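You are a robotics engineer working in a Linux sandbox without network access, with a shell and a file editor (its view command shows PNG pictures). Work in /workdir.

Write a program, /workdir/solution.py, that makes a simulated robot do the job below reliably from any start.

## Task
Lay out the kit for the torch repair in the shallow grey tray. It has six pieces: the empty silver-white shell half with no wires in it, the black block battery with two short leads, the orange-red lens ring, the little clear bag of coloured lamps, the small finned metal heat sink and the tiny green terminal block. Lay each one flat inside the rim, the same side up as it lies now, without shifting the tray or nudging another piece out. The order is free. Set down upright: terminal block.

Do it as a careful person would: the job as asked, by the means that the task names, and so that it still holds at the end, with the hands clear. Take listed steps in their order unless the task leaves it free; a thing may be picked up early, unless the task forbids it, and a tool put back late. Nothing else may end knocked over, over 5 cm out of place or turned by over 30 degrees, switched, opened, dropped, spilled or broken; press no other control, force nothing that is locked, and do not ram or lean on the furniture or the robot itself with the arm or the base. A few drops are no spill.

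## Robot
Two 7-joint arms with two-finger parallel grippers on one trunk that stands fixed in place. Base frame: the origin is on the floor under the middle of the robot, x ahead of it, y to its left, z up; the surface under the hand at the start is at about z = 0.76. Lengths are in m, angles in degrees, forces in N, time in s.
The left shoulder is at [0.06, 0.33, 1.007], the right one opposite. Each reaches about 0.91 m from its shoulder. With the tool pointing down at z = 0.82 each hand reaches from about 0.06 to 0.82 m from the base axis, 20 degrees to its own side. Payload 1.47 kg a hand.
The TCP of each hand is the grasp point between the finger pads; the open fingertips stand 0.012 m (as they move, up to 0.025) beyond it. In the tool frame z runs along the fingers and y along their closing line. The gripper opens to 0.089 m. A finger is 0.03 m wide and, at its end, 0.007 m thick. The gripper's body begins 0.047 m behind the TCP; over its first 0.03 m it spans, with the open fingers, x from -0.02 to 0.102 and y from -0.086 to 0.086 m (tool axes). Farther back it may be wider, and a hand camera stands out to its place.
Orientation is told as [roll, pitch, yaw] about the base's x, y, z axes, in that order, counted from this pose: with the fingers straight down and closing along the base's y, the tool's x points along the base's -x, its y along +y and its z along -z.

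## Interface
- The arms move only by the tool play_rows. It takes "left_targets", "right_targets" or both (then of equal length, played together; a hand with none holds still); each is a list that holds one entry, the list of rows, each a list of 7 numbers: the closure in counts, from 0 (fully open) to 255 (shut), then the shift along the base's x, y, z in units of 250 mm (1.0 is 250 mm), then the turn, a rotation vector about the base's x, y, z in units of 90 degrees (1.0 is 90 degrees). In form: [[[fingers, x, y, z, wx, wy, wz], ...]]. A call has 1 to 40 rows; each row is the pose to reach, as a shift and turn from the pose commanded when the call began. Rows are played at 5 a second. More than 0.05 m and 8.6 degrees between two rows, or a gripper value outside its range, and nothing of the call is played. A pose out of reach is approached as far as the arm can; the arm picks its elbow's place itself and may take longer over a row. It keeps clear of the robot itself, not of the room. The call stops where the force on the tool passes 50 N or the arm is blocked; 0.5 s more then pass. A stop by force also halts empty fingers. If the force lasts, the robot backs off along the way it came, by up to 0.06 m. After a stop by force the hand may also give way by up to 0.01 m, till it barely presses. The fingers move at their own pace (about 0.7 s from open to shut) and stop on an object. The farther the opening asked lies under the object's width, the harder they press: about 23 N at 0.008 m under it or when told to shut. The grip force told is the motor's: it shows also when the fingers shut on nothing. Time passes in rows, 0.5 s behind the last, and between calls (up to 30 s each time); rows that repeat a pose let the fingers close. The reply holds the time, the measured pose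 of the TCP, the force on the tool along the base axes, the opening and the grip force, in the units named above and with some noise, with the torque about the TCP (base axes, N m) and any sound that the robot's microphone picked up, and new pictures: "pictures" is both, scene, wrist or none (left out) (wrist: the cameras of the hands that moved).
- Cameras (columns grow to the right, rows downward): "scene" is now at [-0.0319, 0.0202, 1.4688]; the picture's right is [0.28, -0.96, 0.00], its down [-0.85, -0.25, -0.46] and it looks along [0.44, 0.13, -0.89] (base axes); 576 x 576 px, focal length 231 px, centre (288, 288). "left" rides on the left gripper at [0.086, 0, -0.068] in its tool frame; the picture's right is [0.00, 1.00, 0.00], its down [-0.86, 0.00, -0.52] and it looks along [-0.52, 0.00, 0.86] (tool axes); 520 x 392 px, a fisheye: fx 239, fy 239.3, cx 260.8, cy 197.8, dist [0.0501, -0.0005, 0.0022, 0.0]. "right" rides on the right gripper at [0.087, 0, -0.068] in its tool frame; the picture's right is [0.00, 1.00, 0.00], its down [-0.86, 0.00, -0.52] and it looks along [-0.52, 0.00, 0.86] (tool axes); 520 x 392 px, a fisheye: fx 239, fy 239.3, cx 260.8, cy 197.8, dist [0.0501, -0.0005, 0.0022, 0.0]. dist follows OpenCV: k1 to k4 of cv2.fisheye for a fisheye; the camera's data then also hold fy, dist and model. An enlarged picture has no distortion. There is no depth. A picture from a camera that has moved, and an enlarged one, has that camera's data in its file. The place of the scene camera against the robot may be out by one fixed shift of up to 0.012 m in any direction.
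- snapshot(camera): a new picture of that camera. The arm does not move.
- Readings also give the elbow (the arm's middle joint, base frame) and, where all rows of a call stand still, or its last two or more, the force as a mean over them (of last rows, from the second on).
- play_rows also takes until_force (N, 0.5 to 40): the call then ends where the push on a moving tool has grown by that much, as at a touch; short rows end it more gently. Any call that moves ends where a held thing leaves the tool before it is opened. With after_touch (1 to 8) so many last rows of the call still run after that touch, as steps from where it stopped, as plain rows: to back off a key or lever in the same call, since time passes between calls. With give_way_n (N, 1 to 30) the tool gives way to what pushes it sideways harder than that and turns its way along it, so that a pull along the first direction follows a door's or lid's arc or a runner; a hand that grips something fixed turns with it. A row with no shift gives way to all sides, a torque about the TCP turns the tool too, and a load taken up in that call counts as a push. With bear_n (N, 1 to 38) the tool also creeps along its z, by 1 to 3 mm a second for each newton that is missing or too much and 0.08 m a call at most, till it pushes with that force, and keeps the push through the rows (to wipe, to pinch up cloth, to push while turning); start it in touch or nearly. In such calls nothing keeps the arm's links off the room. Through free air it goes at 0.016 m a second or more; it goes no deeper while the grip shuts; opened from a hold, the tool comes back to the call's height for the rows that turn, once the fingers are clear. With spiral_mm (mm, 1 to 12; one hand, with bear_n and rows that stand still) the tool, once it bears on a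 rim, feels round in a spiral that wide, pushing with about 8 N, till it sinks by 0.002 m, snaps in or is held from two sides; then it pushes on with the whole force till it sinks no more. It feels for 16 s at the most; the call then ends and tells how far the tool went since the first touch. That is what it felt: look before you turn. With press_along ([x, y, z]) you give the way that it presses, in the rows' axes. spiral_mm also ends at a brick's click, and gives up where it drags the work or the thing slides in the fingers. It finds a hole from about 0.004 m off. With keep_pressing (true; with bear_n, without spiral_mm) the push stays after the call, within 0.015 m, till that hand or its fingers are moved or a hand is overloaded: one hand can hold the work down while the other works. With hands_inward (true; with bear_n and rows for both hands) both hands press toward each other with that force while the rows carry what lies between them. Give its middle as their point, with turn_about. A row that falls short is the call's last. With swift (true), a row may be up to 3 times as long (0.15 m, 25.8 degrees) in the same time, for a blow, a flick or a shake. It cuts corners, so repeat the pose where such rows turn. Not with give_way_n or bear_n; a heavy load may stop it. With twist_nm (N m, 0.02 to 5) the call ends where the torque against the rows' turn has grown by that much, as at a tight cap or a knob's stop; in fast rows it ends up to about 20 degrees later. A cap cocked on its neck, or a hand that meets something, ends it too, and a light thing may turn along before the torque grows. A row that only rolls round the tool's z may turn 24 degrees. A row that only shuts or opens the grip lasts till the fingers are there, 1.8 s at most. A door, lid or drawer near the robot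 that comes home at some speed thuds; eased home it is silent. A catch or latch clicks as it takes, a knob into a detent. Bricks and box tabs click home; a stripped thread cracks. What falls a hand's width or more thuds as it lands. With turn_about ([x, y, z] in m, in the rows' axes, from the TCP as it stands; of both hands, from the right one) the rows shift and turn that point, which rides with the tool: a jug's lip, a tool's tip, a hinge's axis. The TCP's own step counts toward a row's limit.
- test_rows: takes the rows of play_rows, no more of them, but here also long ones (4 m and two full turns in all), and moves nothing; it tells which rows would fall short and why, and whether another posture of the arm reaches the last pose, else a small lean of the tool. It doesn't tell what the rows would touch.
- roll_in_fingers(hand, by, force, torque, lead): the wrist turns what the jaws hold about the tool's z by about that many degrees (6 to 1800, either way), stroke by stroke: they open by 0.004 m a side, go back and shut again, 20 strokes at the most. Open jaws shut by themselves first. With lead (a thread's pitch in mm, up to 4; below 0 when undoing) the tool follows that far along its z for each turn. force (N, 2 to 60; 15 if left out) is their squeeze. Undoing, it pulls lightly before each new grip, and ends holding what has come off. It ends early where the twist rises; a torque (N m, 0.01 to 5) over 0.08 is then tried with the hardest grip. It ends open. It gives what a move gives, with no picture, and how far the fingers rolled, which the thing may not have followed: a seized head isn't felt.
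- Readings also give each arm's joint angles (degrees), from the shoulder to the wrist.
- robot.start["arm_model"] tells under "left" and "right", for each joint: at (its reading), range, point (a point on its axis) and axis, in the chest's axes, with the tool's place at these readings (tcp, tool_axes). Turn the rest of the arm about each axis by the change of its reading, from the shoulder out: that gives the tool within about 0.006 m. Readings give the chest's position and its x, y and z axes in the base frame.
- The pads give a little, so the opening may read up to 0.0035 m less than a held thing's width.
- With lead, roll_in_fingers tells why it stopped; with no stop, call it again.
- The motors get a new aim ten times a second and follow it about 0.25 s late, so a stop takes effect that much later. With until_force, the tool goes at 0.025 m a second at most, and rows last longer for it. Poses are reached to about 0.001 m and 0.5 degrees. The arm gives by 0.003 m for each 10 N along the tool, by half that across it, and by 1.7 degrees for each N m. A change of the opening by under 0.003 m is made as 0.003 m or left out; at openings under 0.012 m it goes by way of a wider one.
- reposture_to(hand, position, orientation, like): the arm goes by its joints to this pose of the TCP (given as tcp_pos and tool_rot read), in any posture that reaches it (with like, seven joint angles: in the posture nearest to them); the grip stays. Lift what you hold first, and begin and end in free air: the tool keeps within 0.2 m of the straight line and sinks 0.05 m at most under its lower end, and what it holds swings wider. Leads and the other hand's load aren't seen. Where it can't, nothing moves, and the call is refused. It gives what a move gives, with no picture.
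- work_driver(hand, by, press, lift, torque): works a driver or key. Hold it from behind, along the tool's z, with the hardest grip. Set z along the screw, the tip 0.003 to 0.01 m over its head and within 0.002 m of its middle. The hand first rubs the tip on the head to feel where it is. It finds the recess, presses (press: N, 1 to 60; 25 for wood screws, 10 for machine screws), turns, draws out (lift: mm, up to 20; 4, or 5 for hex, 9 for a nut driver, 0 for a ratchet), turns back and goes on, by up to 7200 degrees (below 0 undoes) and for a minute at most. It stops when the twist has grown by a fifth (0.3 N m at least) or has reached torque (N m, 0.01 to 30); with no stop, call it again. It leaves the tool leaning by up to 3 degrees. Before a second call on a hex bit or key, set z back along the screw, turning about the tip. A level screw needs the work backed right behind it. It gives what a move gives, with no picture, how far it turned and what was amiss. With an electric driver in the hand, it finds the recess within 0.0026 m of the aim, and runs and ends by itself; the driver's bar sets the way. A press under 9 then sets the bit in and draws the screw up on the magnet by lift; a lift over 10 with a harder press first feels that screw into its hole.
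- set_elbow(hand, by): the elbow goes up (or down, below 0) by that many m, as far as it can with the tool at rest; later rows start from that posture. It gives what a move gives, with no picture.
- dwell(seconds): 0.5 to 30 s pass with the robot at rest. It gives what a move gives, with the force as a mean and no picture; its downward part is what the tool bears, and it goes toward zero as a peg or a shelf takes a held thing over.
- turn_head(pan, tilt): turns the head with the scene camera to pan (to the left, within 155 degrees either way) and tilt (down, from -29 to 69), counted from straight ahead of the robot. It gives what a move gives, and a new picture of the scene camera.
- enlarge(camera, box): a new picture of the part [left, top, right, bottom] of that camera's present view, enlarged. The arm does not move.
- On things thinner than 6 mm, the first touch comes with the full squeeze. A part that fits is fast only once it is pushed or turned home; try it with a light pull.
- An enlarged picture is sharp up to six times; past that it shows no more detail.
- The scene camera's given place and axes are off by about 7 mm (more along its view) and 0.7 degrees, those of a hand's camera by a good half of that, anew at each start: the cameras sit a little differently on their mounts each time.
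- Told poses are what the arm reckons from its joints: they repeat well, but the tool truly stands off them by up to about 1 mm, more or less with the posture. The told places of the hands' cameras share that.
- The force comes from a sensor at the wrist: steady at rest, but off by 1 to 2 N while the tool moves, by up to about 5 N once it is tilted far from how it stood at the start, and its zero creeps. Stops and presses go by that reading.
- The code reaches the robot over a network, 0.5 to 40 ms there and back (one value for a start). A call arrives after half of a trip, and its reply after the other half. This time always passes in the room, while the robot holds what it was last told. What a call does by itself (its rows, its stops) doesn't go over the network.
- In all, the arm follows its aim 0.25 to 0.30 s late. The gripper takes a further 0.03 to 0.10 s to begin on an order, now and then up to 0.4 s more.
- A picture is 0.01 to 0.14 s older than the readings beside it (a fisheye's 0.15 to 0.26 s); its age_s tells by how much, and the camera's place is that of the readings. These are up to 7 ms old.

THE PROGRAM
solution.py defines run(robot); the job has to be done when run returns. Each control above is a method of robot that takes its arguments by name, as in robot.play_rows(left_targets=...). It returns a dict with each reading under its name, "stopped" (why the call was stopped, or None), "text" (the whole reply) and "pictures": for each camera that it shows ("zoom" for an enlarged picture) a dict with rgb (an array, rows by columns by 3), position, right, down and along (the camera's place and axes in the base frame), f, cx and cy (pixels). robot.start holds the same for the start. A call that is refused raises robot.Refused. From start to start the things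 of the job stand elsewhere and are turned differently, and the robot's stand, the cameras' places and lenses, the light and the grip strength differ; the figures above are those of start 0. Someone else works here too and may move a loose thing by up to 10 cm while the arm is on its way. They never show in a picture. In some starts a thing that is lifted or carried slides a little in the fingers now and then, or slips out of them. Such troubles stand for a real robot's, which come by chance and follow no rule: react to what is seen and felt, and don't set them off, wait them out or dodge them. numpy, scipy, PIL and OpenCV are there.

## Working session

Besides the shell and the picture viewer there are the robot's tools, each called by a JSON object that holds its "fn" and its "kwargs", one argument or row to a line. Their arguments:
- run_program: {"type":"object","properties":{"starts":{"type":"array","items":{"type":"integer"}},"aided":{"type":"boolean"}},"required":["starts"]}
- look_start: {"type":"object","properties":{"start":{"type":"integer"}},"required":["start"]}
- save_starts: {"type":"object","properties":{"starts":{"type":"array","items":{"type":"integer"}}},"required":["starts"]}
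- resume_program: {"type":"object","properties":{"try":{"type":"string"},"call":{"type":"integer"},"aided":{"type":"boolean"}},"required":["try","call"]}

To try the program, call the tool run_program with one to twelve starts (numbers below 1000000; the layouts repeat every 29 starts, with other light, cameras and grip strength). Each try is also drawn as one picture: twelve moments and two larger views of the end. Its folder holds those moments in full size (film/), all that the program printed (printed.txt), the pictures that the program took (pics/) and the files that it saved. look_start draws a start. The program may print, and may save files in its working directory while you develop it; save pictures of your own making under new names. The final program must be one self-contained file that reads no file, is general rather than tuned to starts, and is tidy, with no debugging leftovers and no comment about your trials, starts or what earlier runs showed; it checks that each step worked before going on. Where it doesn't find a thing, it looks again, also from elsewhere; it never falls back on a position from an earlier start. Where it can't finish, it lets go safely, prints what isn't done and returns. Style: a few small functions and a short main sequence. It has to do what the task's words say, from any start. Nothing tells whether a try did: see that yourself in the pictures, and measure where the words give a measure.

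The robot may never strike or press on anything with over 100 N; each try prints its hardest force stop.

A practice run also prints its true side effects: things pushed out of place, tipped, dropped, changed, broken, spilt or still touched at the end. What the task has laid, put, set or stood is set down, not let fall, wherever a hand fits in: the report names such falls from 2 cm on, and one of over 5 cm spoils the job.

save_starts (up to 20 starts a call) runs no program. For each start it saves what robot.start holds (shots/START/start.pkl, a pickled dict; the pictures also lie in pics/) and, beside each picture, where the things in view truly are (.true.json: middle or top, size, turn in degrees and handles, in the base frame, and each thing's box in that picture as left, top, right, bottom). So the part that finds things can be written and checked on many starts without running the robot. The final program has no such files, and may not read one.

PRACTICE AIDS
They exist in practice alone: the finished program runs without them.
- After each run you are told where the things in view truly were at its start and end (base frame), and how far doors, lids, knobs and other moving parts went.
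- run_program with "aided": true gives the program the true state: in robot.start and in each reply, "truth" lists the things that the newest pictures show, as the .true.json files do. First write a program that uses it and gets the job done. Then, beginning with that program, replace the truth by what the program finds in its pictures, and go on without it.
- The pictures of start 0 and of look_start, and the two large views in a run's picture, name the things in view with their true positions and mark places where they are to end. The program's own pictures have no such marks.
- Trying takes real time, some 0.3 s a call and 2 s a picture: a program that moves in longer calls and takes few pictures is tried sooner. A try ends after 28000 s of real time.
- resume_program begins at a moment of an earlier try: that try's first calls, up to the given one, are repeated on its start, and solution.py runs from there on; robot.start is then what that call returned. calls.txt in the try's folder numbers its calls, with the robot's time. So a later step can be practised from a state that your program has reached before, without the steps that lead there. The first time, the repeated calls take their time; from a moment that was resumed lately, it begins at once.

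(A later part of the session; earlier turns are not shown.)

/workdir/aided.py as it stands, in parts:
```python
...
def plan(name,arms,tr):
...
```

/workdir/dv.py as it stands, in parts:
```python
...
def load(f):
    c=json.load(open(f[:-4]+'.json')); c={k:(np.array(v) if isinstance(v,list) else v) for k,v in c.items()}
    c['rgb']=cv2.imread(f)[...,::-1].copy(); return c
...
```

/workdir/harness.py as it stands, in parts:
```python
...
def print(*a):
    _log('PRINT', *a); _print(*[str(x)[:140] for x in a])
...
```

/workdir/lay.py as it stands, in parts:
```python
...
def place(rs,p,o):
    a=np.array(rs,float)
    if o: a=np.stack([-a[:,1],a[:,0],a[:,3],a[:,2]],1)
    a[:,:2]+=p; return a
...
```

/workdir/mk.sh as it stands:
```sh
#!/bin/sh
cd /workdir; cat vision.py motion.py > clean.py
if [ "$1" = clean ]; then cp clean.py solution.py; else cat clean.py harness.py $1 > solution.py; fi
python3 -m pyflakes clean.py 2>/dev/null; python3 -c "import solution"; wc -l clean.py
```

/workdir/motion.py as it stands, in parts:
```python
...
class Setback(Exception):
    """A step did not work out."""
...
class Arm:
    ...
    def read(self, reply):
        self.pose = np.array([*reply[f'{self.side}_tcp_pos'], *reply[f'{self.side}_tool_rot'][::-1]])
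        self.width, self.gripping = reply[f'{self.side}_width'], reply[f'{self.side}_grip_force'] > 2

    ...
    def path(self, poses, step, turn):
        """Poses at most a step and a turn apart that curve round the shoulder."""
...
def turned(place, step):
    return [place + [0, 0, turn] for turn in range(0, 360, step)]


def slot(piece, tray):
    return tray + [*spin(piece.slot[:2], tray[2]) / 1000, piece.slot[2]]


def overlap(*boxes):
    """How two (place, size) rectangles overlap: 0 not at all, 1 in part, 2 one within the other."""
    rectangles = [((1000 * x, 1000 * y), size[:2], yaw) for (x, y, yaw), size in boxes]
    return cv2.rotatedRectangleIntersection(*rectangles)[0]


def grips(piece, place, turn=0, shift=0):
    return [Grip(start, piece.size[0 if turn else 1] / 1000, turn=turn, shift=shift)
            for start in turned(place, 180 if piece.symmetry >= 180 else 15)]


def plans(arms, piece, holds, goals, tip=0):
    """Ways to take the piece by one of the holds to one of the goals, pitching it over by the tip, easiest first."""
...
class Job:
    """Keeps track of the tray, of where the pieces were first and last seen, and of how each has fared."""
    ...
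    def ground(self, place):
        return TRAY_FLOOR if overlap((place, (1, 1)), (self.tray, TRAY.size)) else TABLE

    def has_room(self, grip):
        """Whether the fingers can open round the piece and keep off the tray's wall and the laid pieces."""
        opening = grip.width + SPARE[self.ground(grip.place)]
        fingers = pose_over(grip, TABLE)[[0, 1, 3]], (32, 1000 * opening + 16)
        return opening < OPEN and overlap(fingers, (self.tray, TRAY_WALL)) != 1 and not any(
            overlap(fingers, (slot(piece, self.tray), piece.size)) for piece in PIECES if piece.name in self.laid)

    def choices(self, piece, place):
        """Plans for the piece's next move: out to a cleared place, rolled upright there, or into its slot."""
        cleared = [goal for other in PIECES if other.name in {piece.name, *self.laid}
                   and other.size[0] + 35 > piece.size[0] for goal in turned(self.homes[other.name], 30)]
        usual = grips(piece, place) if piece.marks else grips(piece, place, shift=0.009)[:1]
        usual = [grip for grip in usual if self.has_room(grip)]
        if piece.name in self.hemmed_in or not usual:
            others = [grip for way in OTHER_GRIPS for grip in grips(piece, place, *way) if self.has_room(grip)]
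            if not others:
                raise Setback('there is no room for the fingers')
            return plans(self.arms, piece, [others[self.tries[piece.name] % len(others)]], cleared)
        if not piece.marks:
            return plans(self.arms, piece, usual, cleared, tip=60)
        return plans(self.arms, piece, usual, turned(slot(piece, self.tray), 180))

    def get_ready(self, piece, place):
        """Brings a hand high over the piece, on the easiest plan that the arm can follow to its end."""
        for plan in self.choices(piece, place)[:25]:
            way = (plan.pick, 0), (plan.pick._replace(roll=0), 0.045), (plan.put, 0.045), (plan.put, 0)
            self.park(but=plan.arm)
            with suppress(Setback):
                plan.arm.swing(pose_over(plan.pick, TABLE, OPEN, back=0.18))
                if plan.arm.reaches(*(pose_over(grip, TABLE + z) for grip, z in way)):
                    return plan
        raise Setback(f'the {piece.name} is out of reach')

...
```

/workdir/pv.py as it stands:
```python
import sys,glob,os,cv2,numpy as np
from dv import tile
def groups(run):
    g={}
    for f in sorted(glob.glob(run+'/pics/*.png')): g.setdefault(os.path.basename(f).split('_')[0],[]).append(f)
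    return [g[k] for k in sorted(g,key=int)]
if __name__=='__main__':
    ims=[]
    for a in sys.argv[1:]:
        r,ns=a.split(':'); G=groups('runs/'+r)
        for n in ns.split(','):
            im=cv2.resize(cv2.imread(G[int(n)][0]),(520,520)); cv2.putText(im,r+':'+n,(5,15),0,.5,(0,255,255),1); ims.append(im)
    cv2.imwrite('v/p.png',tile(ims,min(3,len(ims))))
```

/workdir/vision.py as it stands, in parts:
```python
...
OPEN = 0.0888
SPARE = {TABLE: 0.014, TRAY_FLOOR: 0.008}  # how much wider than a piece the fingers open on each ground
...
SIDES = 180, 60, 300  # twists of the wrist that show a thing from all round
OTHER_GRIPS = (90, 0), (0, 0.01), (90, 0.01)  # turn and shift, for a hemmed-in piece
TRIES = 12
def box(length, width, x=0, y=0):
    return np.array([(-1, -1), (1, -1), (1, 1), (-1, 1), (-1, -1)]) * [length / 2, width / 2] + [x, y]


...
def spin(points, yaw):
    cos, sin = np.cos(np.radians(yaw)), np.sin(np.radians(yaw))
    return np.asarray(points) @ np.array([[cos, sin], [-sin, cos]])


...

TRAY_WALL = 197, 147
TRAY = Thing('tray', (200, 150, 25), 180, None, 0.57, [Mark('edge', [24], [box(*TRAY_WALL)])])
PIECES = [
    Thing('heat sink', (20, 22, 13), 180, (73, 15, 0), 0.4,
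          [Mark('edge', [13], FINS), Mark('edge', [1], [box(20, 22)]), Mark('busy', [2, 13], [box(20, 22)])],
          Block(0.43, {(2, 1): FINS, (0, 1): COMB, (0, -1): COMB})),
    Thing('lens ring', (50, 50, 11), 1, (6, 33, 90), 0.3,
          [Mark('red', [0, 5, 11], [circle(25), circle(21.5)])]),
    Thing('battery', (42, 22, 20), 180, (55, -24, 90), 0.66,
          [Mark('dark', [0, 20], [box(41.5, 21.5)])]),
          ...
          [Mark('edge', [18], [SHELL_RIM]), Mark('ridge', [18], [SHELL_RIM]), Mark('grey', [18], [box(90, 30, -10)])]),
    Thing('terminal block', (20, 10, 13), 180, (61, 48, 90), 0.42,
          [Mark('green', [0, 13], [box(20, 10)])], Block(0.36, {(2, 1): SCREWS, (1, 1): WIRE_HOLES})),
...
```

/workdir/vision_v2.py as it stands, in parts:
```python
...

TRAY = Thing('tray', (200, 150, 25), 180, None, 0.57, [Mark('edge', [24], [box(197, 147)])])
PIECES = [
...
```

```bash
cd /workdir && python3 - <<'E'
def sub(s,a,b,n=1):
    assert s.count(a)==n,(a,s.count(a)); return s.replace(a,b)
s=open('vision.py').read()
s=sub(s,"TRAY_WALL = 197, 147\n","TRAY_INSIDE = 194, 144\n")
s=sub(s,"box(*TRAY_WALL)","box(197, 147)")
s=sub(s,"(73, 15, 0)","(71, 17, 90)"); s=sub(s,"(55, -24, 90)","(53, -24, 90)"); s=sub(s,"(61, 48, 90)","(62, 49, 0)")
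s=sub(s,"(90, 0), (0, 0.01), (90, 0.01)","(90, 0), (0, 0.012), (90, 0.012)")
open('vision.py','w').write(s)
s=open('motion.py').read()
a=s.index("    def has_room(self"); b=s.index("    def get_ready")
s=s[:a]+'''    def has_room(self, grip):
        """Whether the fingers can open round the piece and keep off the tray's wall and the laid pieces."""
        opening, yaw = grip.width + SPARE[self.ground(grip.place)], grip.place[2] + grip.turn
        fingers = (*(grip.place[:2] - spin([grip.shift, 0], yaw)), yaw), (34, 1000 * opening + 18)
        return opening < OPEN and overlap(fingers, (self.tray, TRAY_INSIDE)) != 1 and not any(
            overlap(fingers, (slot(piece, self.tray), piece.size)) for piece in PIECES if piece.name in self.laid)

    def choices(self, piece, place):
        """Plans for the piece's next move: into its slot or, if tipped or hemmed in, to a cleared place."""
        cleared = [goal for other in PIECES if other.name in {piece.name, *self.laid}
                   and other.size[0] + 35 > piece.size[0] for goal in turned(self.homes[other.name], 30)]
        if piece.marks:
            usual = plans(self.arms, piece, grips(piece, place), turned(slot(piece, self.tray), 180))
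        else:
            usual = plans(self.arms, piece, grips(piece, place, shift=0.009)[:1], cleared, tip=60)
        usual = [plan for plan in usual if self.has_room(plan.pick) and self.has_room(plan.put)]
        if usual and piece.name not in self.hemmed_in:
            return usual
        others = [grip for way in OTHER_GRIPS for grip in grips(piece, place, *way) if self.has_room(grip)]
        if not others:
            raise Setback('there is no room for the fingers')
        return plans(self.arms, piece, [others[self.tries[piece.name] % len(others)]], cleared)

'''+s[b:]
open('motion.py','w').write(s)
E
./mk.sh x3.py; python3 - <<'E'
import sys; sys.path.insert(0,'/workdir')
from clean import *
j=Job.__new__(Job); j.tray=np.array([.4,.1,20.]); j.laid=set()
for p in PIECES:
    j.laid={q.name for q in PIECES if q is not p}
    print(p.name,[j.has_room(grips(p,slot(p,j.tray),0,s)[0]) for s in (-.009,0,.009)])
E
```

```text
709 clean.py
heat sink [True, True, False]
lens ring [True, True, True]
battery [True, True, True]
bag of lamps [True, True, True]
shell half [True, True, True]
terminal block [True, True, True]
```

{"fn": "run_program", "kwargs": {
  "starts": [25,26,27,28],
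  "aided": true
}}

```text
start 25: the program crashed; ended at 59 s after 45 calls; force stops 0; side effects: used heat sink is still touched; picture: runs/020_start25/film.png
truly, at the start (base frame, m): lens ring middle [0.78, 0.087, 0.765], turned -90.0 degrees; parts tray top [0.344, 0.121, 0.764], turned 95.0 degrees; upper torch shell middle [0.317, 0.336, 0.771], turned 122.0 degrees; torch battery middle [0.326, -0.17, 0.77], turned 72.0 degrees; small parts bag middle [0.462, -0.287, 0.766], turned -94.0 degrees; used heat sink middle [0.465, -0.239, 0.766], turned 56.0 degrees; terminal block middle [0.285, -0.11, 0.766], turned 32.0 degrees; block battery middle [0.555, -0.229, 0.768], turned 82.0 degrees; parts tray middle [0.344, 0.121, 0.772], turned 95.0 degrees; glass fuse middle [0.556, -0.31, 0.763], turned -75.0 degrees; stylus middle [0.57, -0.051, 0.764], turned 75.0 degrees; red probe middle [0.612, -0.266, 0.765], turned 90.0 degrees; circuit board middle [0.655, -0.145, 0.767], turned -84.0 degrees; black probe middle [0.662, -0.266, 0.766], turned 90.0 degrees; torch reflector middle [0.661, 0.093, 0.777], turned -58.0 degrees; volume knob middle [0.608, 0.364, 0.771], turned to 70.0 degrees (shut 0.0, open 270.0)
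truly, at the end (base frame, m): lens ring middle [0.78, 0.087, 0.765], turned -90.0 degrees; parts tray top [0.344, 0.121, 0.764], turned 95.0 degrees; upper torch shell middle [0.317, 0.336, 0.771], turned 122.0 degrees; torch battery middle [0.326, -0.17, 0.77], turned 72.0 degrees; small parts bag middle [0.462, -0.287, 0.766], turned -94.0 degrees; used heat sink middle [0.463, -0.24, 0.808], turned 54.0 degrees; terminal block middle [0.285, -0.11, 0.766], turned 32.0 degrees; block battery middle [0.555, -0.229, 0.768], turned 82.0 degrees; glass fuse middle [0.556, -0.31, 0.763], turned -75.0 degrees; red probe middle [0.612, -0.266, 0.765], turned 90.0 degrees; black probe middle [0.662, -0.266, 0.766], turned 90.0 degrees; circuit board middle [0.655, -0.145, 0.767], turned -84.0 degrees; stylus middle [0.57, -0.051, 0.764], turned 75.0 degrees; red probe lead middle [0.607, -0.448, 0.766]; black probe lead middle [0.693, -0.366, 0.766]; black probe plug middle [0.711, -0.425, 0.797], turned -90.0 degrees
truly, parts that move: volume knob turns from 0 (shut) to 270 (open) degrees: 70 at the start, 70 to 70 on the way, 70 at the end; pocket torch switch slides from 0 (shut) to 6 (open) mm: -0 at the start, -0 to -0 on the way, -0 at the end; red clip jaw turns from 0 (shut) to 14 (open) degrees: -0 at the start, -0 to -0 on the way, -0 at the end; bass knob turns from -135 (shut) to 135 (open) degrees: -0 at the start, -0 to -0 on the way, -0 at the end; treble knob turns from -135 (shut) to 135 (open) degrees: 50 at the start, 50 to 50 on the way, 50 at the end; phone power button slides from 0 (shut) to 0 (open) mm: -0 at the start, -0 to -0 on the way, -0 at the end
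Traceback (most recent call last):
  File "solution.py", line 776, in run
    try: _run(_Proxy(robot))
         ~~~~^^^^^^^^^^^^^^^
  File "solution.py", line 702, in run
    job.lay_out()
    ~~~~~~~~~~~^^
  File "solution.py", line 687, in lay_out
    self.fetch(piece)
    ~~~~~~~~~~^^^^^^^
  File "solution.py", line 763, in _f
    _fetch(self, piece)
    ~~~~~~^^^^^^^^^^^^^
  File "solution.py", line 650, in fetch
    if not carry(arm, lying, pick, put, self.ground(put.place)):
           ~~~~~^^^^^^^^^^^^^^^^^^^^^^^^^^^^^^^^^^^^^^^^^^^^^^^
  File "solution.py", line 806, in carry
    if job.ground(xy) == TRAY_FLOOR: continue
       ~~~~~~~~~~^^^^
  File "solution.py", line 592, in ground
    return TRAY_FLOOR if overlap((place, (1, 1)), (self.tray, TRAY.size)) else TABLE
                         ~~~~~~~^^^^^^^^^^^^^^^^^^^^^^^^^^^^^^^^^^^^^^^^^
  File "solution.py", line 461, in overlap
    rectangles = [((1000 * x, 1000 * y), size[:2], yaw) for (x, y, yaw), size in boxes]
                                                            ^^^^^^^^^^^
ValueError: not enough values to unpack (expected 3, got 2)

start 26: the program crashed; ended at 402 s after 293 calls; force stops 0; side effects: terminal block is still touched; picture: runs/020_start26/film.png
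truly, at the start (base frame, m): lens ring middle [0.73, 0.037, 0.765], turned -90.0 degrees; parts tray top [0.44, 0.06, 0.764], turned -90.0 degrees; upper torch shell middle [0.357, 0.426, 0.771], turned -74.0 degrees; torch battery middle [0.313, 0.053, 0.77], turned 25.0 degrees; small parts bag middle [0.294, -0.254, 0.766], turned -58.0 degrees; used heat sink middle [0.456, -0.127, 0.766], turned -95.0 degrees; terminal block middle [0.274, -0.146, 0.766], turned -94.0 degrees; parts tray middle [0.44, 0.06, 0.772], turned -90.0 degrees; stylus middle [0.52, -0.101, 0.764], turned 75.0 degrees; phone middle [0.601, 0.236, 0.764], turned -78.0 degrees; volume knob middle [0.558, 0.314, 0.771], turned to 70.0 degrees (shut 0.0, open 270.0); red clip jaw middle [0.63, 0.121, 0.767], turned to -0.0 degrees (shut 0.0, open 14.0); torch reflector middle [0.611, 0.043, 0.777], turned -58.0 degrees; block battery middle [0.505, -0.279, 0.768], turned 82.0 degrees; bass knob middle [0.554, 0.333, 0.771], turned to -0.0 degrees (shut -135.0, open 135.0); treble knob middle [0.549, 0.352, 0.771], turned to 50.0 degrees (shut -135.0, open 135.0)
truly, at the end (base frame, m): lens ring middle [0.474, 0.053, 0.769], turned -87.0 degrees; parts tray top [0.441, 0.056, 0.764], turned -90.0 degrees; upper torch shell middle [0.437, 0.112, 0.775], turned 180.0 degrees; torch battery middle [0.424, 0.015, 0.774], turned 0.0 degrees; small parts bag middle [0.406, 0.056, 0.77], turned -90.0 degrees; used heat sink middle [0.458, -0.015, 0.77], turned 89.0 degrees; terminal block middle [0.274, -0.146, 0.809], turned -90.0 degrees; stylus middle [0.52, -0.101, 0.764], turned 75.0 degrees; parts tray middle [0.441, 0.056, 0.772], turned -90.0 degrees; block battery middle [0.505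, -0.279, 0.768], turned 82.0 degrees; glass fuse middle [0.506, -0.36, 0.763], turned -75.0 degrees; circuit board middle [0.605, -0.195, 0.767], turned -84.0 degrees; torch tail cap middle [0.57, 0.52, 0.844], turned -90.0 degrees; red probe middle [0.562, -0.316, 0.765], turned 90.0 degrees; pocket torch switch middle [0.555, 0.52, 0.802], slid to -0.0 (shut 0.0, open 0.006); pocket torch middle [0.57, 0.52, 0.798], turned -90.0 degrees
truly, parts that move: volume knob turns from 0 (shut) to 270 (open) degrees: 70 at the start, 70 to 70 on the way, 70 at the end; red clip jaw turns from 0 (shut) to 14 (open) degrees: -0 at the start, -0 to -0 on the way, -0 at the end; bass knob turns from -135 (shut) to 135 (open) degrees: -0 at the start, -0 to -0 on the way, -0 at the end; treble knob turns from -135 (shut) to 135 (open) degrees: 50 at the start, 50 to 50 on the way, 50 at the end; pocket torch switch slides from 0 (shut) to 6 (open) mm: -0 at the start, -0 to -0 on the way, -0 at the end; cell tester sliding contact slides from 0 (shut) to 12 (open) mm: 0 at the start, 0 to 0 on the way, 0 at the end; small black clip jaw turns from 0 (shut) to 14 (open) degrees: -0 at the start, -0 to -0 on the way, -0 at the end; phone power button slides from 0 (shut) to 0 (open) mm: -0 at the start, -0 to -0 on the way, -0 at the end
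Setback with the heat sink: dropped for practice
Traceback (most recent call last):
  File "solution.py", line 776, in run
    try: _run(_Proxy(robot))
         ~~~~^^^^^^^^^^^^^^^
  File "solution.py", line 702, in run
    job.lay_out()
    ~~~~~~~~~~~^^
  File "solution.py", line 687, in lay_out
    self.fetch(piece)
    ~~~~~~~~~~^^^^^^^
  File "solution.py", line 763, in _f
    _fetch(self, piece)
    ~~~~~~^^^^^^^^^^^^^
  File "solution.py", line 650, in fetch
    if not carry(arm, lying, pick, put, self.ground(put.place)):
           ~~~~~^^^^^^^^^^^^^^^^^^^^^^^^^^^^^^^^^^^^^^^^^^^^^^^
  File "solution.py", line 806, in carry
    if job.ground(xy) == TRAY_FLOOR: continue
       ~~~~~~~~~~^^^^
  File "solution.py", line 592, in ground
    return TRAY_FLOOR if overlap((place, (1, 1)), (self.tray, TRAY.size)) else TABLE
                         ~~~~~~~^^^^^^^^^^^^^^^^^^^^^^^^^^^^^^^^^^^^^^^^^
  File "solution.py", line 461, in overlap
    rectangles = [((1000 * x, 1000 * y), size[:2], yaw) for (x, y, yaw), size in boxes]
                                                            ^^^^^^^^^^^
ValueError: not enough values to unpack (expected 3, got 2)

start 27: the program crashed; ended at 63 s after 46 calls; force stops 0; side effects: used heat sink is still touched; picture: runs/020_start27/film.png
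truly, at the start (base frame, m): lens ring middle [0.73, 0.037, 0.765], turned -90.0 degrees; parts tray top [0.327, 0.024, 0.764], turned -180.0 degrees; upper torch shell middle [0.261, 0.267, 0.771], turned -153.0 degrees; torch battery middle [0.44, -0.149, 0.77], turned 59.0 degrees; small parts bag middle [0.442, -0.344, 0.766], turned 12.0 degrees; used heat sink middle [0.237, -0.249, 0.766], turned -128.0 degrees; terminal block middle [0.454, -0.289, 0.766], turned 82.0 degrees; block battery middle [0.505, -0.279, 0.768], turned 82.0 degrees; phone middle [0.601, 0.236, 0.764], turned -78.0 degrees; red probe middle [0.562, -0.316, 0.765], turned 90.0 degrees; volume knob middle [0.558, 0.314, 0.771], turned to 70.0 degrees (shut 0.0, open 270.0); circuit board middle [0.605, -0.195, 0.767], turned -84.0 degrees; glass fuse middle [0.506, -0.36, 0.763], turned -75.0 degrees; red clip jaw middle [0.63, 0.121, 0.767], turned to -0.0 degrees (shut 0.0, open 14.0); bass knob middle [0.554, 0.333, 0.771], turned to -0.0 degrees (shut -135.0, open 135.0); stylus middle [0.52, -0.101, 0.764], turned 75.0 degrees
truly, at the end (base frame, m): parts tray top [0.327, 0.024, 0.764], turned -180.0 degrees; upper torch shell middle [0.261, 0.267, 0.771], turned -153.0 degrees; torch battery middle [0.44, -0.149, 0.77], turned 59.0 degrees; small parts bag middle [0.442, -0.344, 0.766], turned 12.0 degrees; used heat sink middle [0.237, -0.249, 0.809], turned -127.0 degrees; terminal block middle [0.454, -0.289, 0.766], turned 82.0 degrees; block battery middle [0.505, -0.279, 0.768], turned 82.0 degrees; parts tray middle [0.327, 0.024, 0.772], turned -180.0 degrees; glass fuse middle [0.506, -0.36, 0.763], turned -75.0 degrees; red probe middle [0.562, -0.316, 0.765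], turned 90.0 degrees; circuit board middle [0.605, -0.195, 0.767], turned -84.0 degrees; black probe middle [0.612, -0.316, 0.766], turned 90.0 degrees; red probe lead middle [0.557, -0.498, 0.766]; screw jar lid middle [0.66, -0.82, 0.979], turned -90.0 degrees; screw jar middle [0.66, -0.82, 0.939], turned -90.0 degrees; black probe lead middle [0.643, -0.416, 0.766]
truly, parts that move: volume knob turns from 0 (shut) to 270 (open) degrees: 70 at the start, 70 to 70 on the way, 70 at the end; red clip jaw turns from 0 (shut) to 14 (open) degrees: -0 at the start, -0 to -0 on the way, -0 at the end; bass knob turns from -135 (shut) to 135 (open) degrees: -0 at the start, -0 to -0 on the way, -0 at the end; pocket torch switch slides from 0 (shut) to 6 (open) mm: -0 at the start, -0 to -0 on the way, -0 at the end; cell tester sliding contact slides from 0 (shut) to 12 (open) mm: 0 at the start, 0 to 0 on the way, 0 at the end
Traceback (most recent call last):
  File "solution.py", line 776, in run
    try: _run(_Proxy(robot))
         ~~~~^^^^^^^^^^^^^^^
  File "solution.py", line 702, in run
    job.lay_out()
    ~~~~~~~~~~~^^
  File "solution.py", line 687, in lay_out
    self.fetch(piece)
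    ~~~~~~~~~~^^^^^^^
  File "solution.py", line 763, in _f
    _fetch(self, piece)
    ~~~~~~^^^^^^^^^^^^^
  File "solution.py", line 650, in fetch
    if not carry(arm, lying, pick, put, self.ground(put.place)):
           ~~~~~^^^^^^^^^^^^^^^^^^^^^^^^^^^^^^^^^^^^^^^^^^^^^^^
  File "solution.py", line 806, in carry
    if job.ground(xy) == TRAY_FLOOR: continue
       ~~~~~~~~~~^^^^
  File "solution.py", line 592, in ground
    return TRAY_FLOOR if overlap((place, (1, 1)), (self.tray, TRAY.size)) else TABLE
                         ~~~~~~~^^^^^^^^^^^^^^^^^^^^^^^^^^^^^^^^^^^^^^^^^
  File "solution.py", line 461, in overlap
    rectangles = [((1000 * x, 1000 * y), size[:2], yaw) for (x, y, yaw), size in boxes]
                                                            ^^^^^^^^^^^
ValueError: not enough values to unpack (expected 3, got 2)

start 28: the program crashed; ended at 59 s after 46 calls; force stops 0; side effects: used heat sink is still touched; picture: runs/020_start28/film.png
truly, at the start (base frame, m): lens ring middle [0.73, 0.087, 0.765], turned -90.0 degrees; parts tray top [0.416, 0.138, 0.764], turned -83.0 degrees; upper torch shell middle [0.362, 0.46, 0.771], turned 2.0 degrees; torch battery middle [0.264, -0.068, 0.77], turned 42.0 degrees; small parts bag middle [0.385, -0.136, 0.766], turned 59.0 degrees; used heat sink middle [0.423, -0.291, 0.766], turned -144.0 degrees; terminal block middle [0.389, -0.032, 0.766], turned -9.0 degrees; stylus middle [0.52, -0.05, 0.764], turned 75.0 degrees; block battery middle [0.505, -0.229, 0.768], turned 82.0 degrees; circuit board middle [0.605, -0.145, 0.767], turned -84.0 degrees; red probe middle [0.562, -0.266, 0.765], turned 90.0 degrees; glass fuse middle [0.506, -0.31, 0.763], turned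 -75.0 degrees; parts tray middle [0.416, 0.138, 0.772], turned -83.0 degrees; black probe middle [0.612, -0.266, 0.766], turned 90.0 degrees; torch reflector middle [0.611, 0.093, 0.777], turned -58.0 degrees; volume knob middle [0.558, 0.364, 0.771], turned to 70.0 degrees (shut 0.0, open 270.0)
truly, at the end (base frame, m): lens ring middle [0.73, 0.087, 0.765], turned -90.0 degrees; parts tray top [0.416, 0.138, 0.764], turned -83.0 degrees; upper torch shell middle [0.362, 0.46, 0.771], turned 2.0 degrees; torch battery middle [0.264, -0.068, 0.77], turned 42.0 degrees; small parts bag middle [0.385, -0.136, 0.766], turned 59.0 degrees; used heat sink middle [0.422, -0.291, 0.808], turned -145.0 degrees; terminal block middle [0.389, -0.032, 0.766], turned -9.0 degrees; glass fuse middle [0.506, -0.31, 0.763], turned -75.0 degrees; block battery middle [0.505, -0.229, 0.768], turned 82.0 degrees; red probe middle [0.562, -0.266, 0.765], turned 90.0 degrees; black probe middle [0.612, -0.266, 0.766], turned 90.0 degrees; red probe lead middle [0.558, -0.448, 0.766]; circuit board middle [0.605, -0.145, 0.767], turned -84.0 degrees; black probe lead middle [0.644, -0.366, 0.766]; stylus middle [0.52, -0.05, 0.764], turned 75.0 degrees; black probe plug middle [0.661, -0.425, 0.797], turned -90.0 degrees
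truly, parts that move: volume knob turns from 0 (shut) to 270 (open) degrees: 70 at the start, 70 to 70 on the way, 70 at the end; pocket torch switch slides from 0 (shut) to 6 (open) mm: -0 at the start, -0 to -0 on the way, -0 at the end; cell tester sliding contact slides from 0 (shut) to 12 (open) mm: 0 at the start, 0 to 0 on the way, 0 at the end; treble knob turns from -135 (shut) to 135 (open) degrees: 50 at the start, 50 to 50 on the way, 50 at the end; bass knob turns from -135 (shut) to 135 (open) degrees: -0 at the start, -0 to -0 on the way, -0 at the end; red clip jaw turns from 0 (shut) to 14 (open) degrees: -0 at the start, -0 to -0 on the way, -0 at the end
Traceback (most recent call last):
  File "solution.py", line 776, in run
    try: _run(_Proxy(robot))
         ~~~~^^^^^^^^^^^^^^^
  File "solution.py", line 702, in run
    job.lay_out()
    ~~~~~~~~~~~^^
  File "solution.py", line 687, in lay_out
    self.fetch(piece)
    ~~~~~~~~~~^^^^^^^
  File "solution.py", line 763, in _f
    _fetch(self, piece)
    ~~~~~~^^^^^^^^^^^^^
  File "solution.py", line 650, in fetch
    if not carry(arm, lying, pick, put, self.ground(put.place)):
           ~~~~~^^^^^^^^^^^^^^^^^^^^^^^^^^^^^^^^^^^^^^^^^^^^^^^
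  File "solution.py", line 806, in carry
    if job.ground(xy) == TRAY_FLOOR: continue
       ~~~~~~~~~~^^^^
  File "solution.py", line 592, in ground
    return TRAY_FLOOR if overlap((place, (1, 1)), (self.tray, TRAY.size)) else TABLE
                         ~~~~~~~^^^^^^^^^^^^^^^^^^^^^^^^^^^^^^^^^^^^^^^^^
  File "solution.py", line 461, in overlap
    rectangles = [((1000 * x, 1000 * y), size[:2], yaw) for (x, y, yaw), size in boxes]
                                                            ^^^^^^^^^^^
ValueError: not enough values to unpack (expected 3, got 2)
```

```bash
cd /workdir && python3 - <<'E'
s=open('motion.py').read()
s=s.replace("overlap((place, (1, 1)), (self.tray, TRAY.size))","overlap(((*place[:2], 0), (1, 1)), (self.tray, TRAY.size))")
open('motion.py','w').write(s)
E
./mk.sh x3.py; grep -E "DROP|LIES|PLAN|PRINT|FETCH" runs/020_start26/log.txt | cut -c1-170 | head -14; awk '/DROP/{f=1} f' runs/020_start26/log.txt | grep -E "play|PLAN" | sed -n 5,24p | cut -c1-150
```

```text
709 clean.py
== FETCH heat sink tray [  0.4405   0.059  269.9225] err [ 0.5 -1.  -0.1]
   PLAN heat sink 29 right [  0.456  -0.127 173.436] [  0.457  -0.012 539.923] (0, 0)
   DROP heat sink (60, 0) lands [-0. 26.] in tray [-57. -46.] tilt 90 [0.764, 0.786]
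PRINT Setback with the heat sink: dropped for practice
== FETCH heat sink tray [  0.4405   0.059  269.9225] err [ 0.5 -1.  -0.1]
   LIES pic32 heat sink 3 fit 0.66 [13. 20. 22.] tipped truth 90 [0.764, 0.786] spot off [ 1. -5.] err [1. 0.] yaw 198.0 16.0
   PLAN heat sink 25 left [  0.396   0.116 198.   ] [  0.456  -0.127 503.436] (0, 0, 60, 9, 0)
== FETCH heat sink tray [  0.4405   0.059  269.9225] err [ 0.5 -1.  -0.1]
   LIES pic42 heat sink 3 fit 0.86 [20 22 13] up truth 0 [0.76, 0.773] spot off [ 0. -1.] err [ 1. -1.] yaw 54.0 143.0
   PLAN heat sink 32 right [  0.45   -0.123 234.   ] [  0.457  -0.012 539.923] (0, 0)
== FETCH lens ring tray [  0.4405   0.059  269.9225] err [-0.5  3.  -0.1]
   PLAN lens ring 43 left [  0.731   0.036 176.759] [  0.474   0.053 539.923] (20, 0)
== FETCH battery tray [  0.4405   0.059  269.9225] err [-0.5  3.  -0.1]
   PLAN battery 28 left [  0.311   0.041 205.377] [  0.416   0.006 539.923] (0, 0)
55 play r 1  [0.367, 0.0958, 0.9404] [-0.9, 60.2, 173.7] 0.089 0.1 [-0.4, -0.2, -0.2] [68, 10, 6, 125, -75, 63, 128] 72.4 
61 play r 22 F [0.3956, 0.1102, 0.8644] [-0.1, 0.4, -127.3] 0.089 0.0 [-0.1, 0.4, -0.1] [53, 22, 0, 106, 0, 52, 0] 85.3 
62 play r 11 F [0.396, 0.1104, 0.8204] [0.2, -0.1, -127.3] 0.089 0.1 [0.2, 0.3, -0.7] [53, 26, 0, 107, 0, 47, 0] 88.0 
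66 play r 4  [0.3959, 0.111, 0.9404] [-0.2, -0.1, -127.3] 0.089 0.1 [-0.1, -0.2, -0.4] [52, 17, 1, 99, 0, 64, 0] 90.6 
68 play r 22 F [0.3959, 0.1101, 0.8667] [0.4, 0.1, -7.5] 0.089 0.1 [-0.4, 0.2, -0.5] [50, 22, 2, 106, -1, 52, -119] 98.6 
69 play r 12 F [0.3958, 0.1105, 0.8202] [0.0, -0.4, -7.1] 0.089 0.1 [-0.5, 0.3, -0.8] [50, 26, 3, 108, -2, 46, -119] 101.5 
73 play r 4  [0.3955, 0.1105, 0.9403] [-0.2, -0.3, -7.0] 0.089 0.1 [0.0, 0.8, -0.5] [49, 17, 4, 99, -2, 63, -119] 103.9 
75 play r 22 F [0.396, 0.1102, 0.8668] [0.0, 0.0, 112.5] 0.089 0.1 [0.0, 0.3, -0.9] [54, 22, -1, 105, 1, 53, 120] 114.2 
76 play r 12 F [0.3962, 0.1102, 0.8199] [0.0, 0.0, 112.5] 0.089 0.1 [-0.2, 0.1, -0.7] [54, 26, -1, 107, 1, 46, 120] 117.2 
80 play r 5  [0.3967, 0.11, 0.9402] [0.0, 0.0, 112.5] 0.089 0.0 [-0.1, 0.0, -0.5] [54, 17, -1, 99, 0, 63, 120] 122.7 
   PLAN heat sink 25 left [  0.396   0.116 198.   ] [  0.456  -0.127 503.436] (0, 0, 60, 9, 0)
84 play l 5  [0.4038, 0.1185, 0.8204] [0.1, 0.0, -162.1] 0.089 0.1 [0.3, 0.0, 0.2] [17, 2, 15, 142, -1, 36, 50] 132.7 
85 play l 1  [0.4034, 0.1189, 0.8201] [0.1, 0.0, -162.1] 0.0282 0.1 [0.2, 0.1, -0.2] [17, 2, 15, 142, -1, 36, 50] 133.9 
86 play l 1 F [0.4045, 0.119, 0.8204] [0.1, 0.0, -162.1] 0.0282 0.1 [-0.1, -0.1, 0.2] [17, 2, 15, 142, -1, 36, 50] 134.6 
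87 play l 9 F [0.4052, 0.1185, 0.7893] [-0.4, 0.1, -162.0] 0.0282 0.0 [-0.2, -0.1, 0.5] [17, 7, 14, 142, -4, 31, 53] 137.1 stopped in row 9 (left hand
88 play l 1  [0.4043, 0.1193, 0.7904] [0.1, 0.0, -162.1] 0.0282 0.0 [-0.1, -0.3, -0.1] [17, 7, 14, 143, -3, 31, 52] 137.8 
89 play l 1  [0.4042, 0.1193, 0.7902] [0.1, 0.0, -161.8] 0.0198 23.0 [0.2, -0.3, 0.3] [17, 7, 14, 143, -3, 31, 52] 139.3 
90 play l 3  [0.4045, 0.1189, 0.8256] [0.1, 0.0, -161.8] 0.0198 23.3 [0.2, -0.4, -0.1] [17, 1, 15, 142, 0, 37, 50] 140.4 
91 play l 11  [0.443, -0.1168, 0.8254] [0.1, 60.0, 143.3] 0.0198 23.2 [-0.5, 1.2, 1.7] [34, 23, 18, 126, -150, 32, 155] 143.1 
92 play l 11 F [0.4411, -0.1163, 0.7871] [-0.1, 59.9, 143.6] 0.0198 23.4 [-1.0, 0.8, 2.0] [34, 29, 18, 126, -152, 38, 156] 146.0 stopped in row 11 (le
```

```bash
cd /workdir && awk '/PLAN heat sink 32/{f=1} f' runs/020_start26/log.txt | head -22 | cut -c1-170; grep END runs/020_start26/log.txt; python3 - <<'E'
import pickle
for e in pickle.load(open('/workdir/runs/020_start26/rec.pkl','rb')):
    if e['pic']<60: print(e['pic'],e['truth']['tray']['centre'][:2],end='; ')
E
python3 pv.py 020_start26:46,48
```

```text
   PLAN heat sink 32 right [  0.45   -0.123 234.   ] [  0.457  -0.012 539.923] (0, 0)
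129 play r 5  [0.45, -0.1218, 0.8198] [0.0, -0.1, -126.0] 0.089 0.1 [-0.1, 0.7, -0.4] [25, 8, 3, 134, -1, 38, -26] 214.4 
   LOC pic44 heat sink 0.02 need 0.28 [('0.58', [0.2, 0.3, 1.0]), ('0.34', [1.0, -8.1, 6.7]), ('0.19', [-2.0, 8.4, -48.0])] 0.2s
133 play r 1  [0.4499, -0.122, 0.8198] [0.0, -0.1, -126.0] 0.0358 0.1 [-0.5, 0.6, -0.1] [25, 8, 3, 134, -1, 38, -26] 216.8 
134 play r 4 F [0.4487, -0.1219, 0.8063] [0.0, -0.1, -126.0] 0.0358 0.2 [-0.3, 0.4, 0.4] [25, 10, 3, 134, -1, 36, -25] 218.1 
   LOC pic46 heat sink 0.008 need 0.28 [('0.54', [0.2, 0.3, 1.0])] 0.1s
138 play r 7 F [0.4493, -0.1223, 0.7848] [0.0, 0.0, -126.0] 0.0358 0.1 [-0.6, 0.3, 0.4] [25, 13, 3, 135, -1, 32, -25] 221.4 stopped in row 7 (right hand): the force on th
139 play r 1  [0.4492, -0.1221, 0.7857] [0.0, -0.1, -126.0] 0.0358 0.0 [-0.1, 0.6, 0.0] [25, 13, 3, 135, -1, 32, -25] 222.1 
140 play r 1  [0.4493, -0.1221, 0.7858] [-0.1, -0.1, -126.0] 0.0221 22.7 [-0.1, 0.7, 0.0] [25, 13, 3, 135, -1, 32, -25] 223.8 
141 play r 4  [0.448, -0.1228, 0.826] [0.0, 0.1, -126.0] 0.0221 22.4 [-0.3, 0.5, -0.1] [25, 7, 3, 134, -1, 39, -26] 225.1 
142 play r 8  [0.4588, -0.0123, 0.8245] [0.1, 0.2, 179.9] 0.0221 22.6 [0.1, 0.2, -0.4] [38, 18, 1, 118, -1, 43, 39] 227.2 
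143 play r 10 F [0.4574, -0.0111, 0.79] [0.1, 0.2, 179.9] 0.0221 22.3 [-0.7, 0.7, 0.5] [38, 22, 1, 119, -1, 38, 40] 230.0 stopped in row 10 (right hand): the force on the
144 play r 1  [0.4573, -0.0112, 0.7899] [0.1, 0.2, 179.9] 0.0291 0.0 [-0.3, 1.2, 0.4] [38, 22, 1, 120, -1, 38, 40] 230.9 
145 play r 4  [0.4568, -0.0121, 0.8304] [0.0, 0.3, 179.9] 0.0291 0.1 [-0.1, 0.9, -0.4] [37, 18, 2, 118, -1, 44, 40] 232.3 
146 play r 4  [0.4566, -0.0119, 0.94] [0.1, 0.3, 179.9] 0.0291 0.2 [-0.3, 0.9, 0.1] [37, 9, 2, 111, -1, 60, 39] 233.6 
147 play r 1  [0.4568, -0.0118, 0.9398] [0.1, 0.2, 179.9] 0.089 0.1 [-0.3, 0.7, -0.3] [37, 9, 2, 111, -1, 60, 39] 235.0 
148 repo r 0  [0.4412, 0.0593, 0.9523] [0.0, -0.1, -134.3] 0.089 0.1 [0.0, 0.6, -0.5] [44, 15, 2, 100, 0, 65, 0] 236.4 
   LOC pic48 tray 0.025 need 0.57 [('0.82', [0.9, 0.1, -0.1])] 0.2s
   LOC pic48 heat sink 0.025 need 0.22 [('0.53', [-0.8, -4.0, 1.0]), ('0.46', [-1.0, 10.2, 4.1]), ('0.36', [-0.2, -11.8, 0.2])] 0.1s
== FETCH lens ring tray [  0.4405   0.059  269.9225] err [-0.5  3.  -0.1]
152 repo r 0  [0.6405, -0.0054, 0.9304] [0.1, 32.8, -150.6] 0.089 0.0 [-0.5, 0.3, -0.2] [-15, 31, 48, 105, -49, 26, 33] 239.7 
   LOC pic50 lens ring 0.115 need 0.30 [('0.79', [1.0, 1.4, -0.2]), ('0.11', [-17.4, -40.8, 0.2]), ('0.06', [-78.4, -78.8, -0.4])] 0.1s
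END heat sink [ 0.  0. -1.] tilt 0 [0.764, 0.777]
END lens ring [-3. -0.  0.] tilt 0 [0.764, 0.775]
END battery [-2.5 -1.   0. ] tilt 0 [0.764, 0.784]
END bag of lamps [-3.  1.  0.] tilt 0 [0.764, 0.776]
END shell half [-2.9 -0.   0. ] tilt 0 [0.764, 0.787]
END terminal block [ 140. -216.    0.] tilt 0 [0.803, 0.816]
11 [0.44, 0.06]; 11 [0.44, 0.06]; 11 [0.44, 0.06]; 11 [0.44, 0.06]; 11 [0.44, 0.06]; 11 [0.44, 0.06]; 11 [0.44, 0.06]; 13 [0.44, 0.06]; 15 [0.44, 0.06]; 17 [0.44, 0.06]; 19 [0.44, 0.06]; 21 [0.44, 0.06]; 23 [0.44, 0.06]; 26 [0.44, 0.06]; 34 [0.44, 0.06]; 36 [0.44, 0.06]; 44 [0.44, 0.06]; 46 [0.44, 0.06]; 48 [0.441, 0.056]; 48 [0.441, 0.056]; 50 [0.441, 0.056]; 52 [0.441, 0.056]; 54 [0.441, 0.056]; 56 [0.441, 0.056]; 56 [0.441, 0.056]; 56 [0.441, 0.056]; 58 [0.441, 0.056]; 
```

View /workdir/runs/020_start26/film.png

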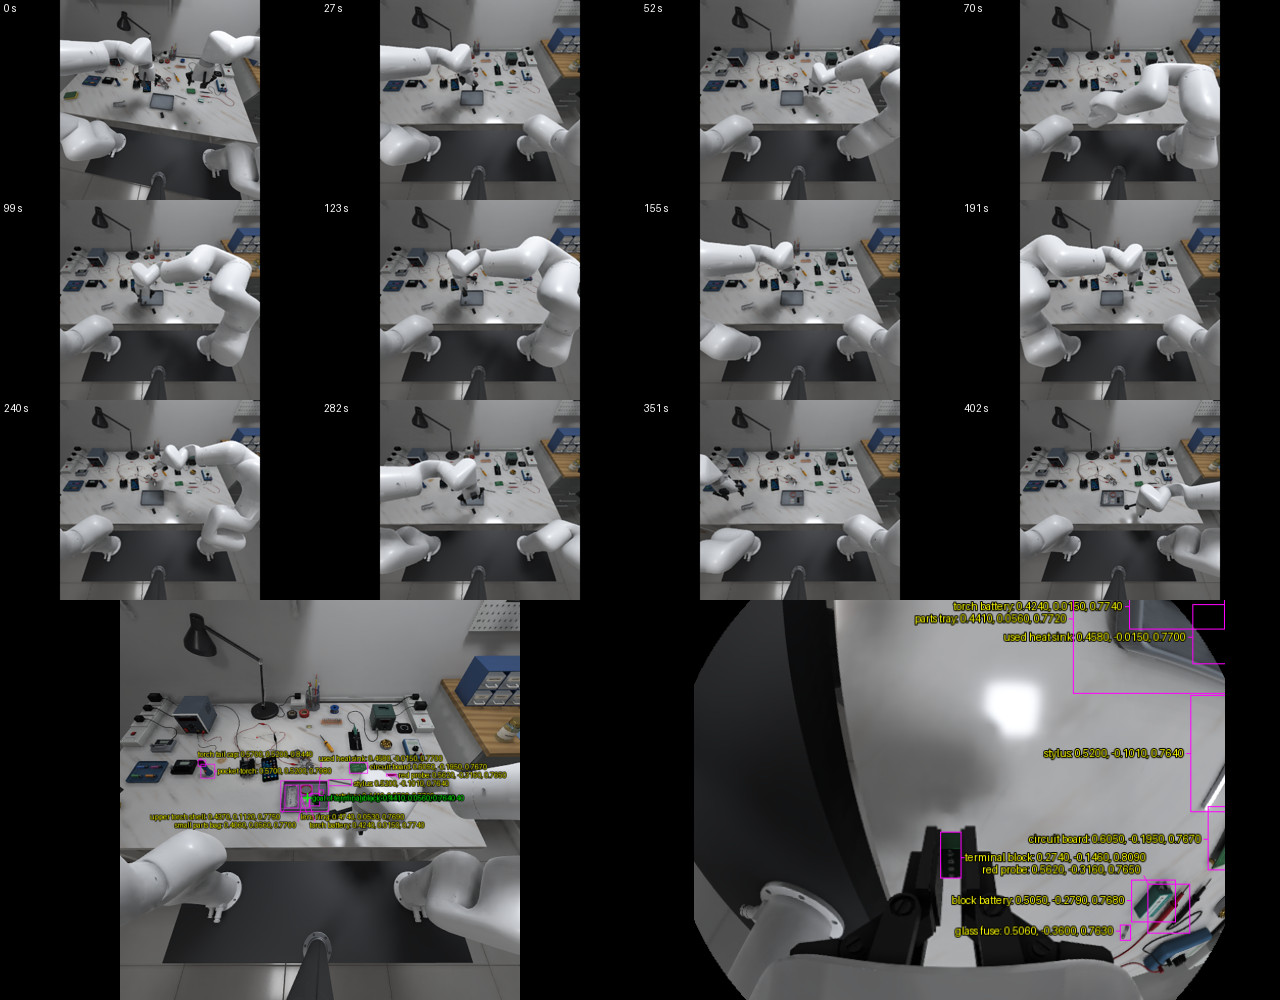

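```bash
cd /workdir && python3 - <<'E'
def sub(s,a,b,n=1):
    assert s.count(a)==n,(a,s.count(a)); return s.replace(a,b)
s=open('vision.py').read()
s=sub(s,"(71, 17, 90)","(73, 12, 0)"); s=sub(s,"(53, -24, 90)","(55, -26, 90)"); s=sub(s,"(62, 49, 0)","(61, 49, 90)")
open('vision.py','w').write(s)
s=open('motion.py').read()
a=s.index("    def has_room(self"); b=s.index("    def choices")
s=s[:a]+'''    def has_room(self, grip):
        """Whether the fingers, which thicken upward, can open round the piece clear of the wall and laid pieces."""
        opening, yaw = grip.width + SPARE[self.ground(grip.place)], grip.place[2] + grip.turn
        middle = *(grip.place[:2] - spin([grip.shift, 0], yaw)), yaw
        low, high = ((middle, (33, 1000 * opening + 2 * thickness)) for thickness in (9, 17))
        return opening < OPEN and overlap(high, (self.tray, TRAY_INSIDE)) != 1 and not any(
            overlap(low if piece.size[2] < 15 else high, (slot(piece, self.tray), piece.size))
            for piece in PIECES if piece.name in self.laid)

'''+s[b:]
s=sub(s,'''        usual = [plan for plan in usual if self.has_room(plan.pick) and self.has_room(plan.put)]
        if usual and piece.name not in self.hemmed_in:
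            return usual
''','''        usual = [plan for plan in usual if self.has_room(plan.pick)]
        if usual and piece.name not in self.hemmed_in:
            return sorted(usual, key=lambda plan: plan.cost + (0 if self.has_room(plan.put) else 20))
''')
open('motion.py','w').write(s)
E
./mk.sh x3.py; python3 - <<'E'
import sys; sys.path.insert(0,'/workdir')
from clean import *
j=Job.__new__(Job); j.tray=np.array([.4,.1,20.]); j.laid=set()
for p in PIECES:
    print(p.name,[j.has_room(grips(p,slot(p,j.tray),0,s)[0]) for s in (-.009,-.006,0,.006,.009)], j.ground(np.array([.4,.1])))
    j.laid.add(p.name)
E
```

```text
711 clean.py
heat sink [False, True, True, True, True] 0.764
lens ring [True, True, True, True, True] 0.764
battery [True, True, True, True, True] 0.764
bag of lamps [True, True, True, True, True] 0.764
shell half [True, True, True, True, True] 0.764
terminal block [False, True, True, True, True] 0.764
```

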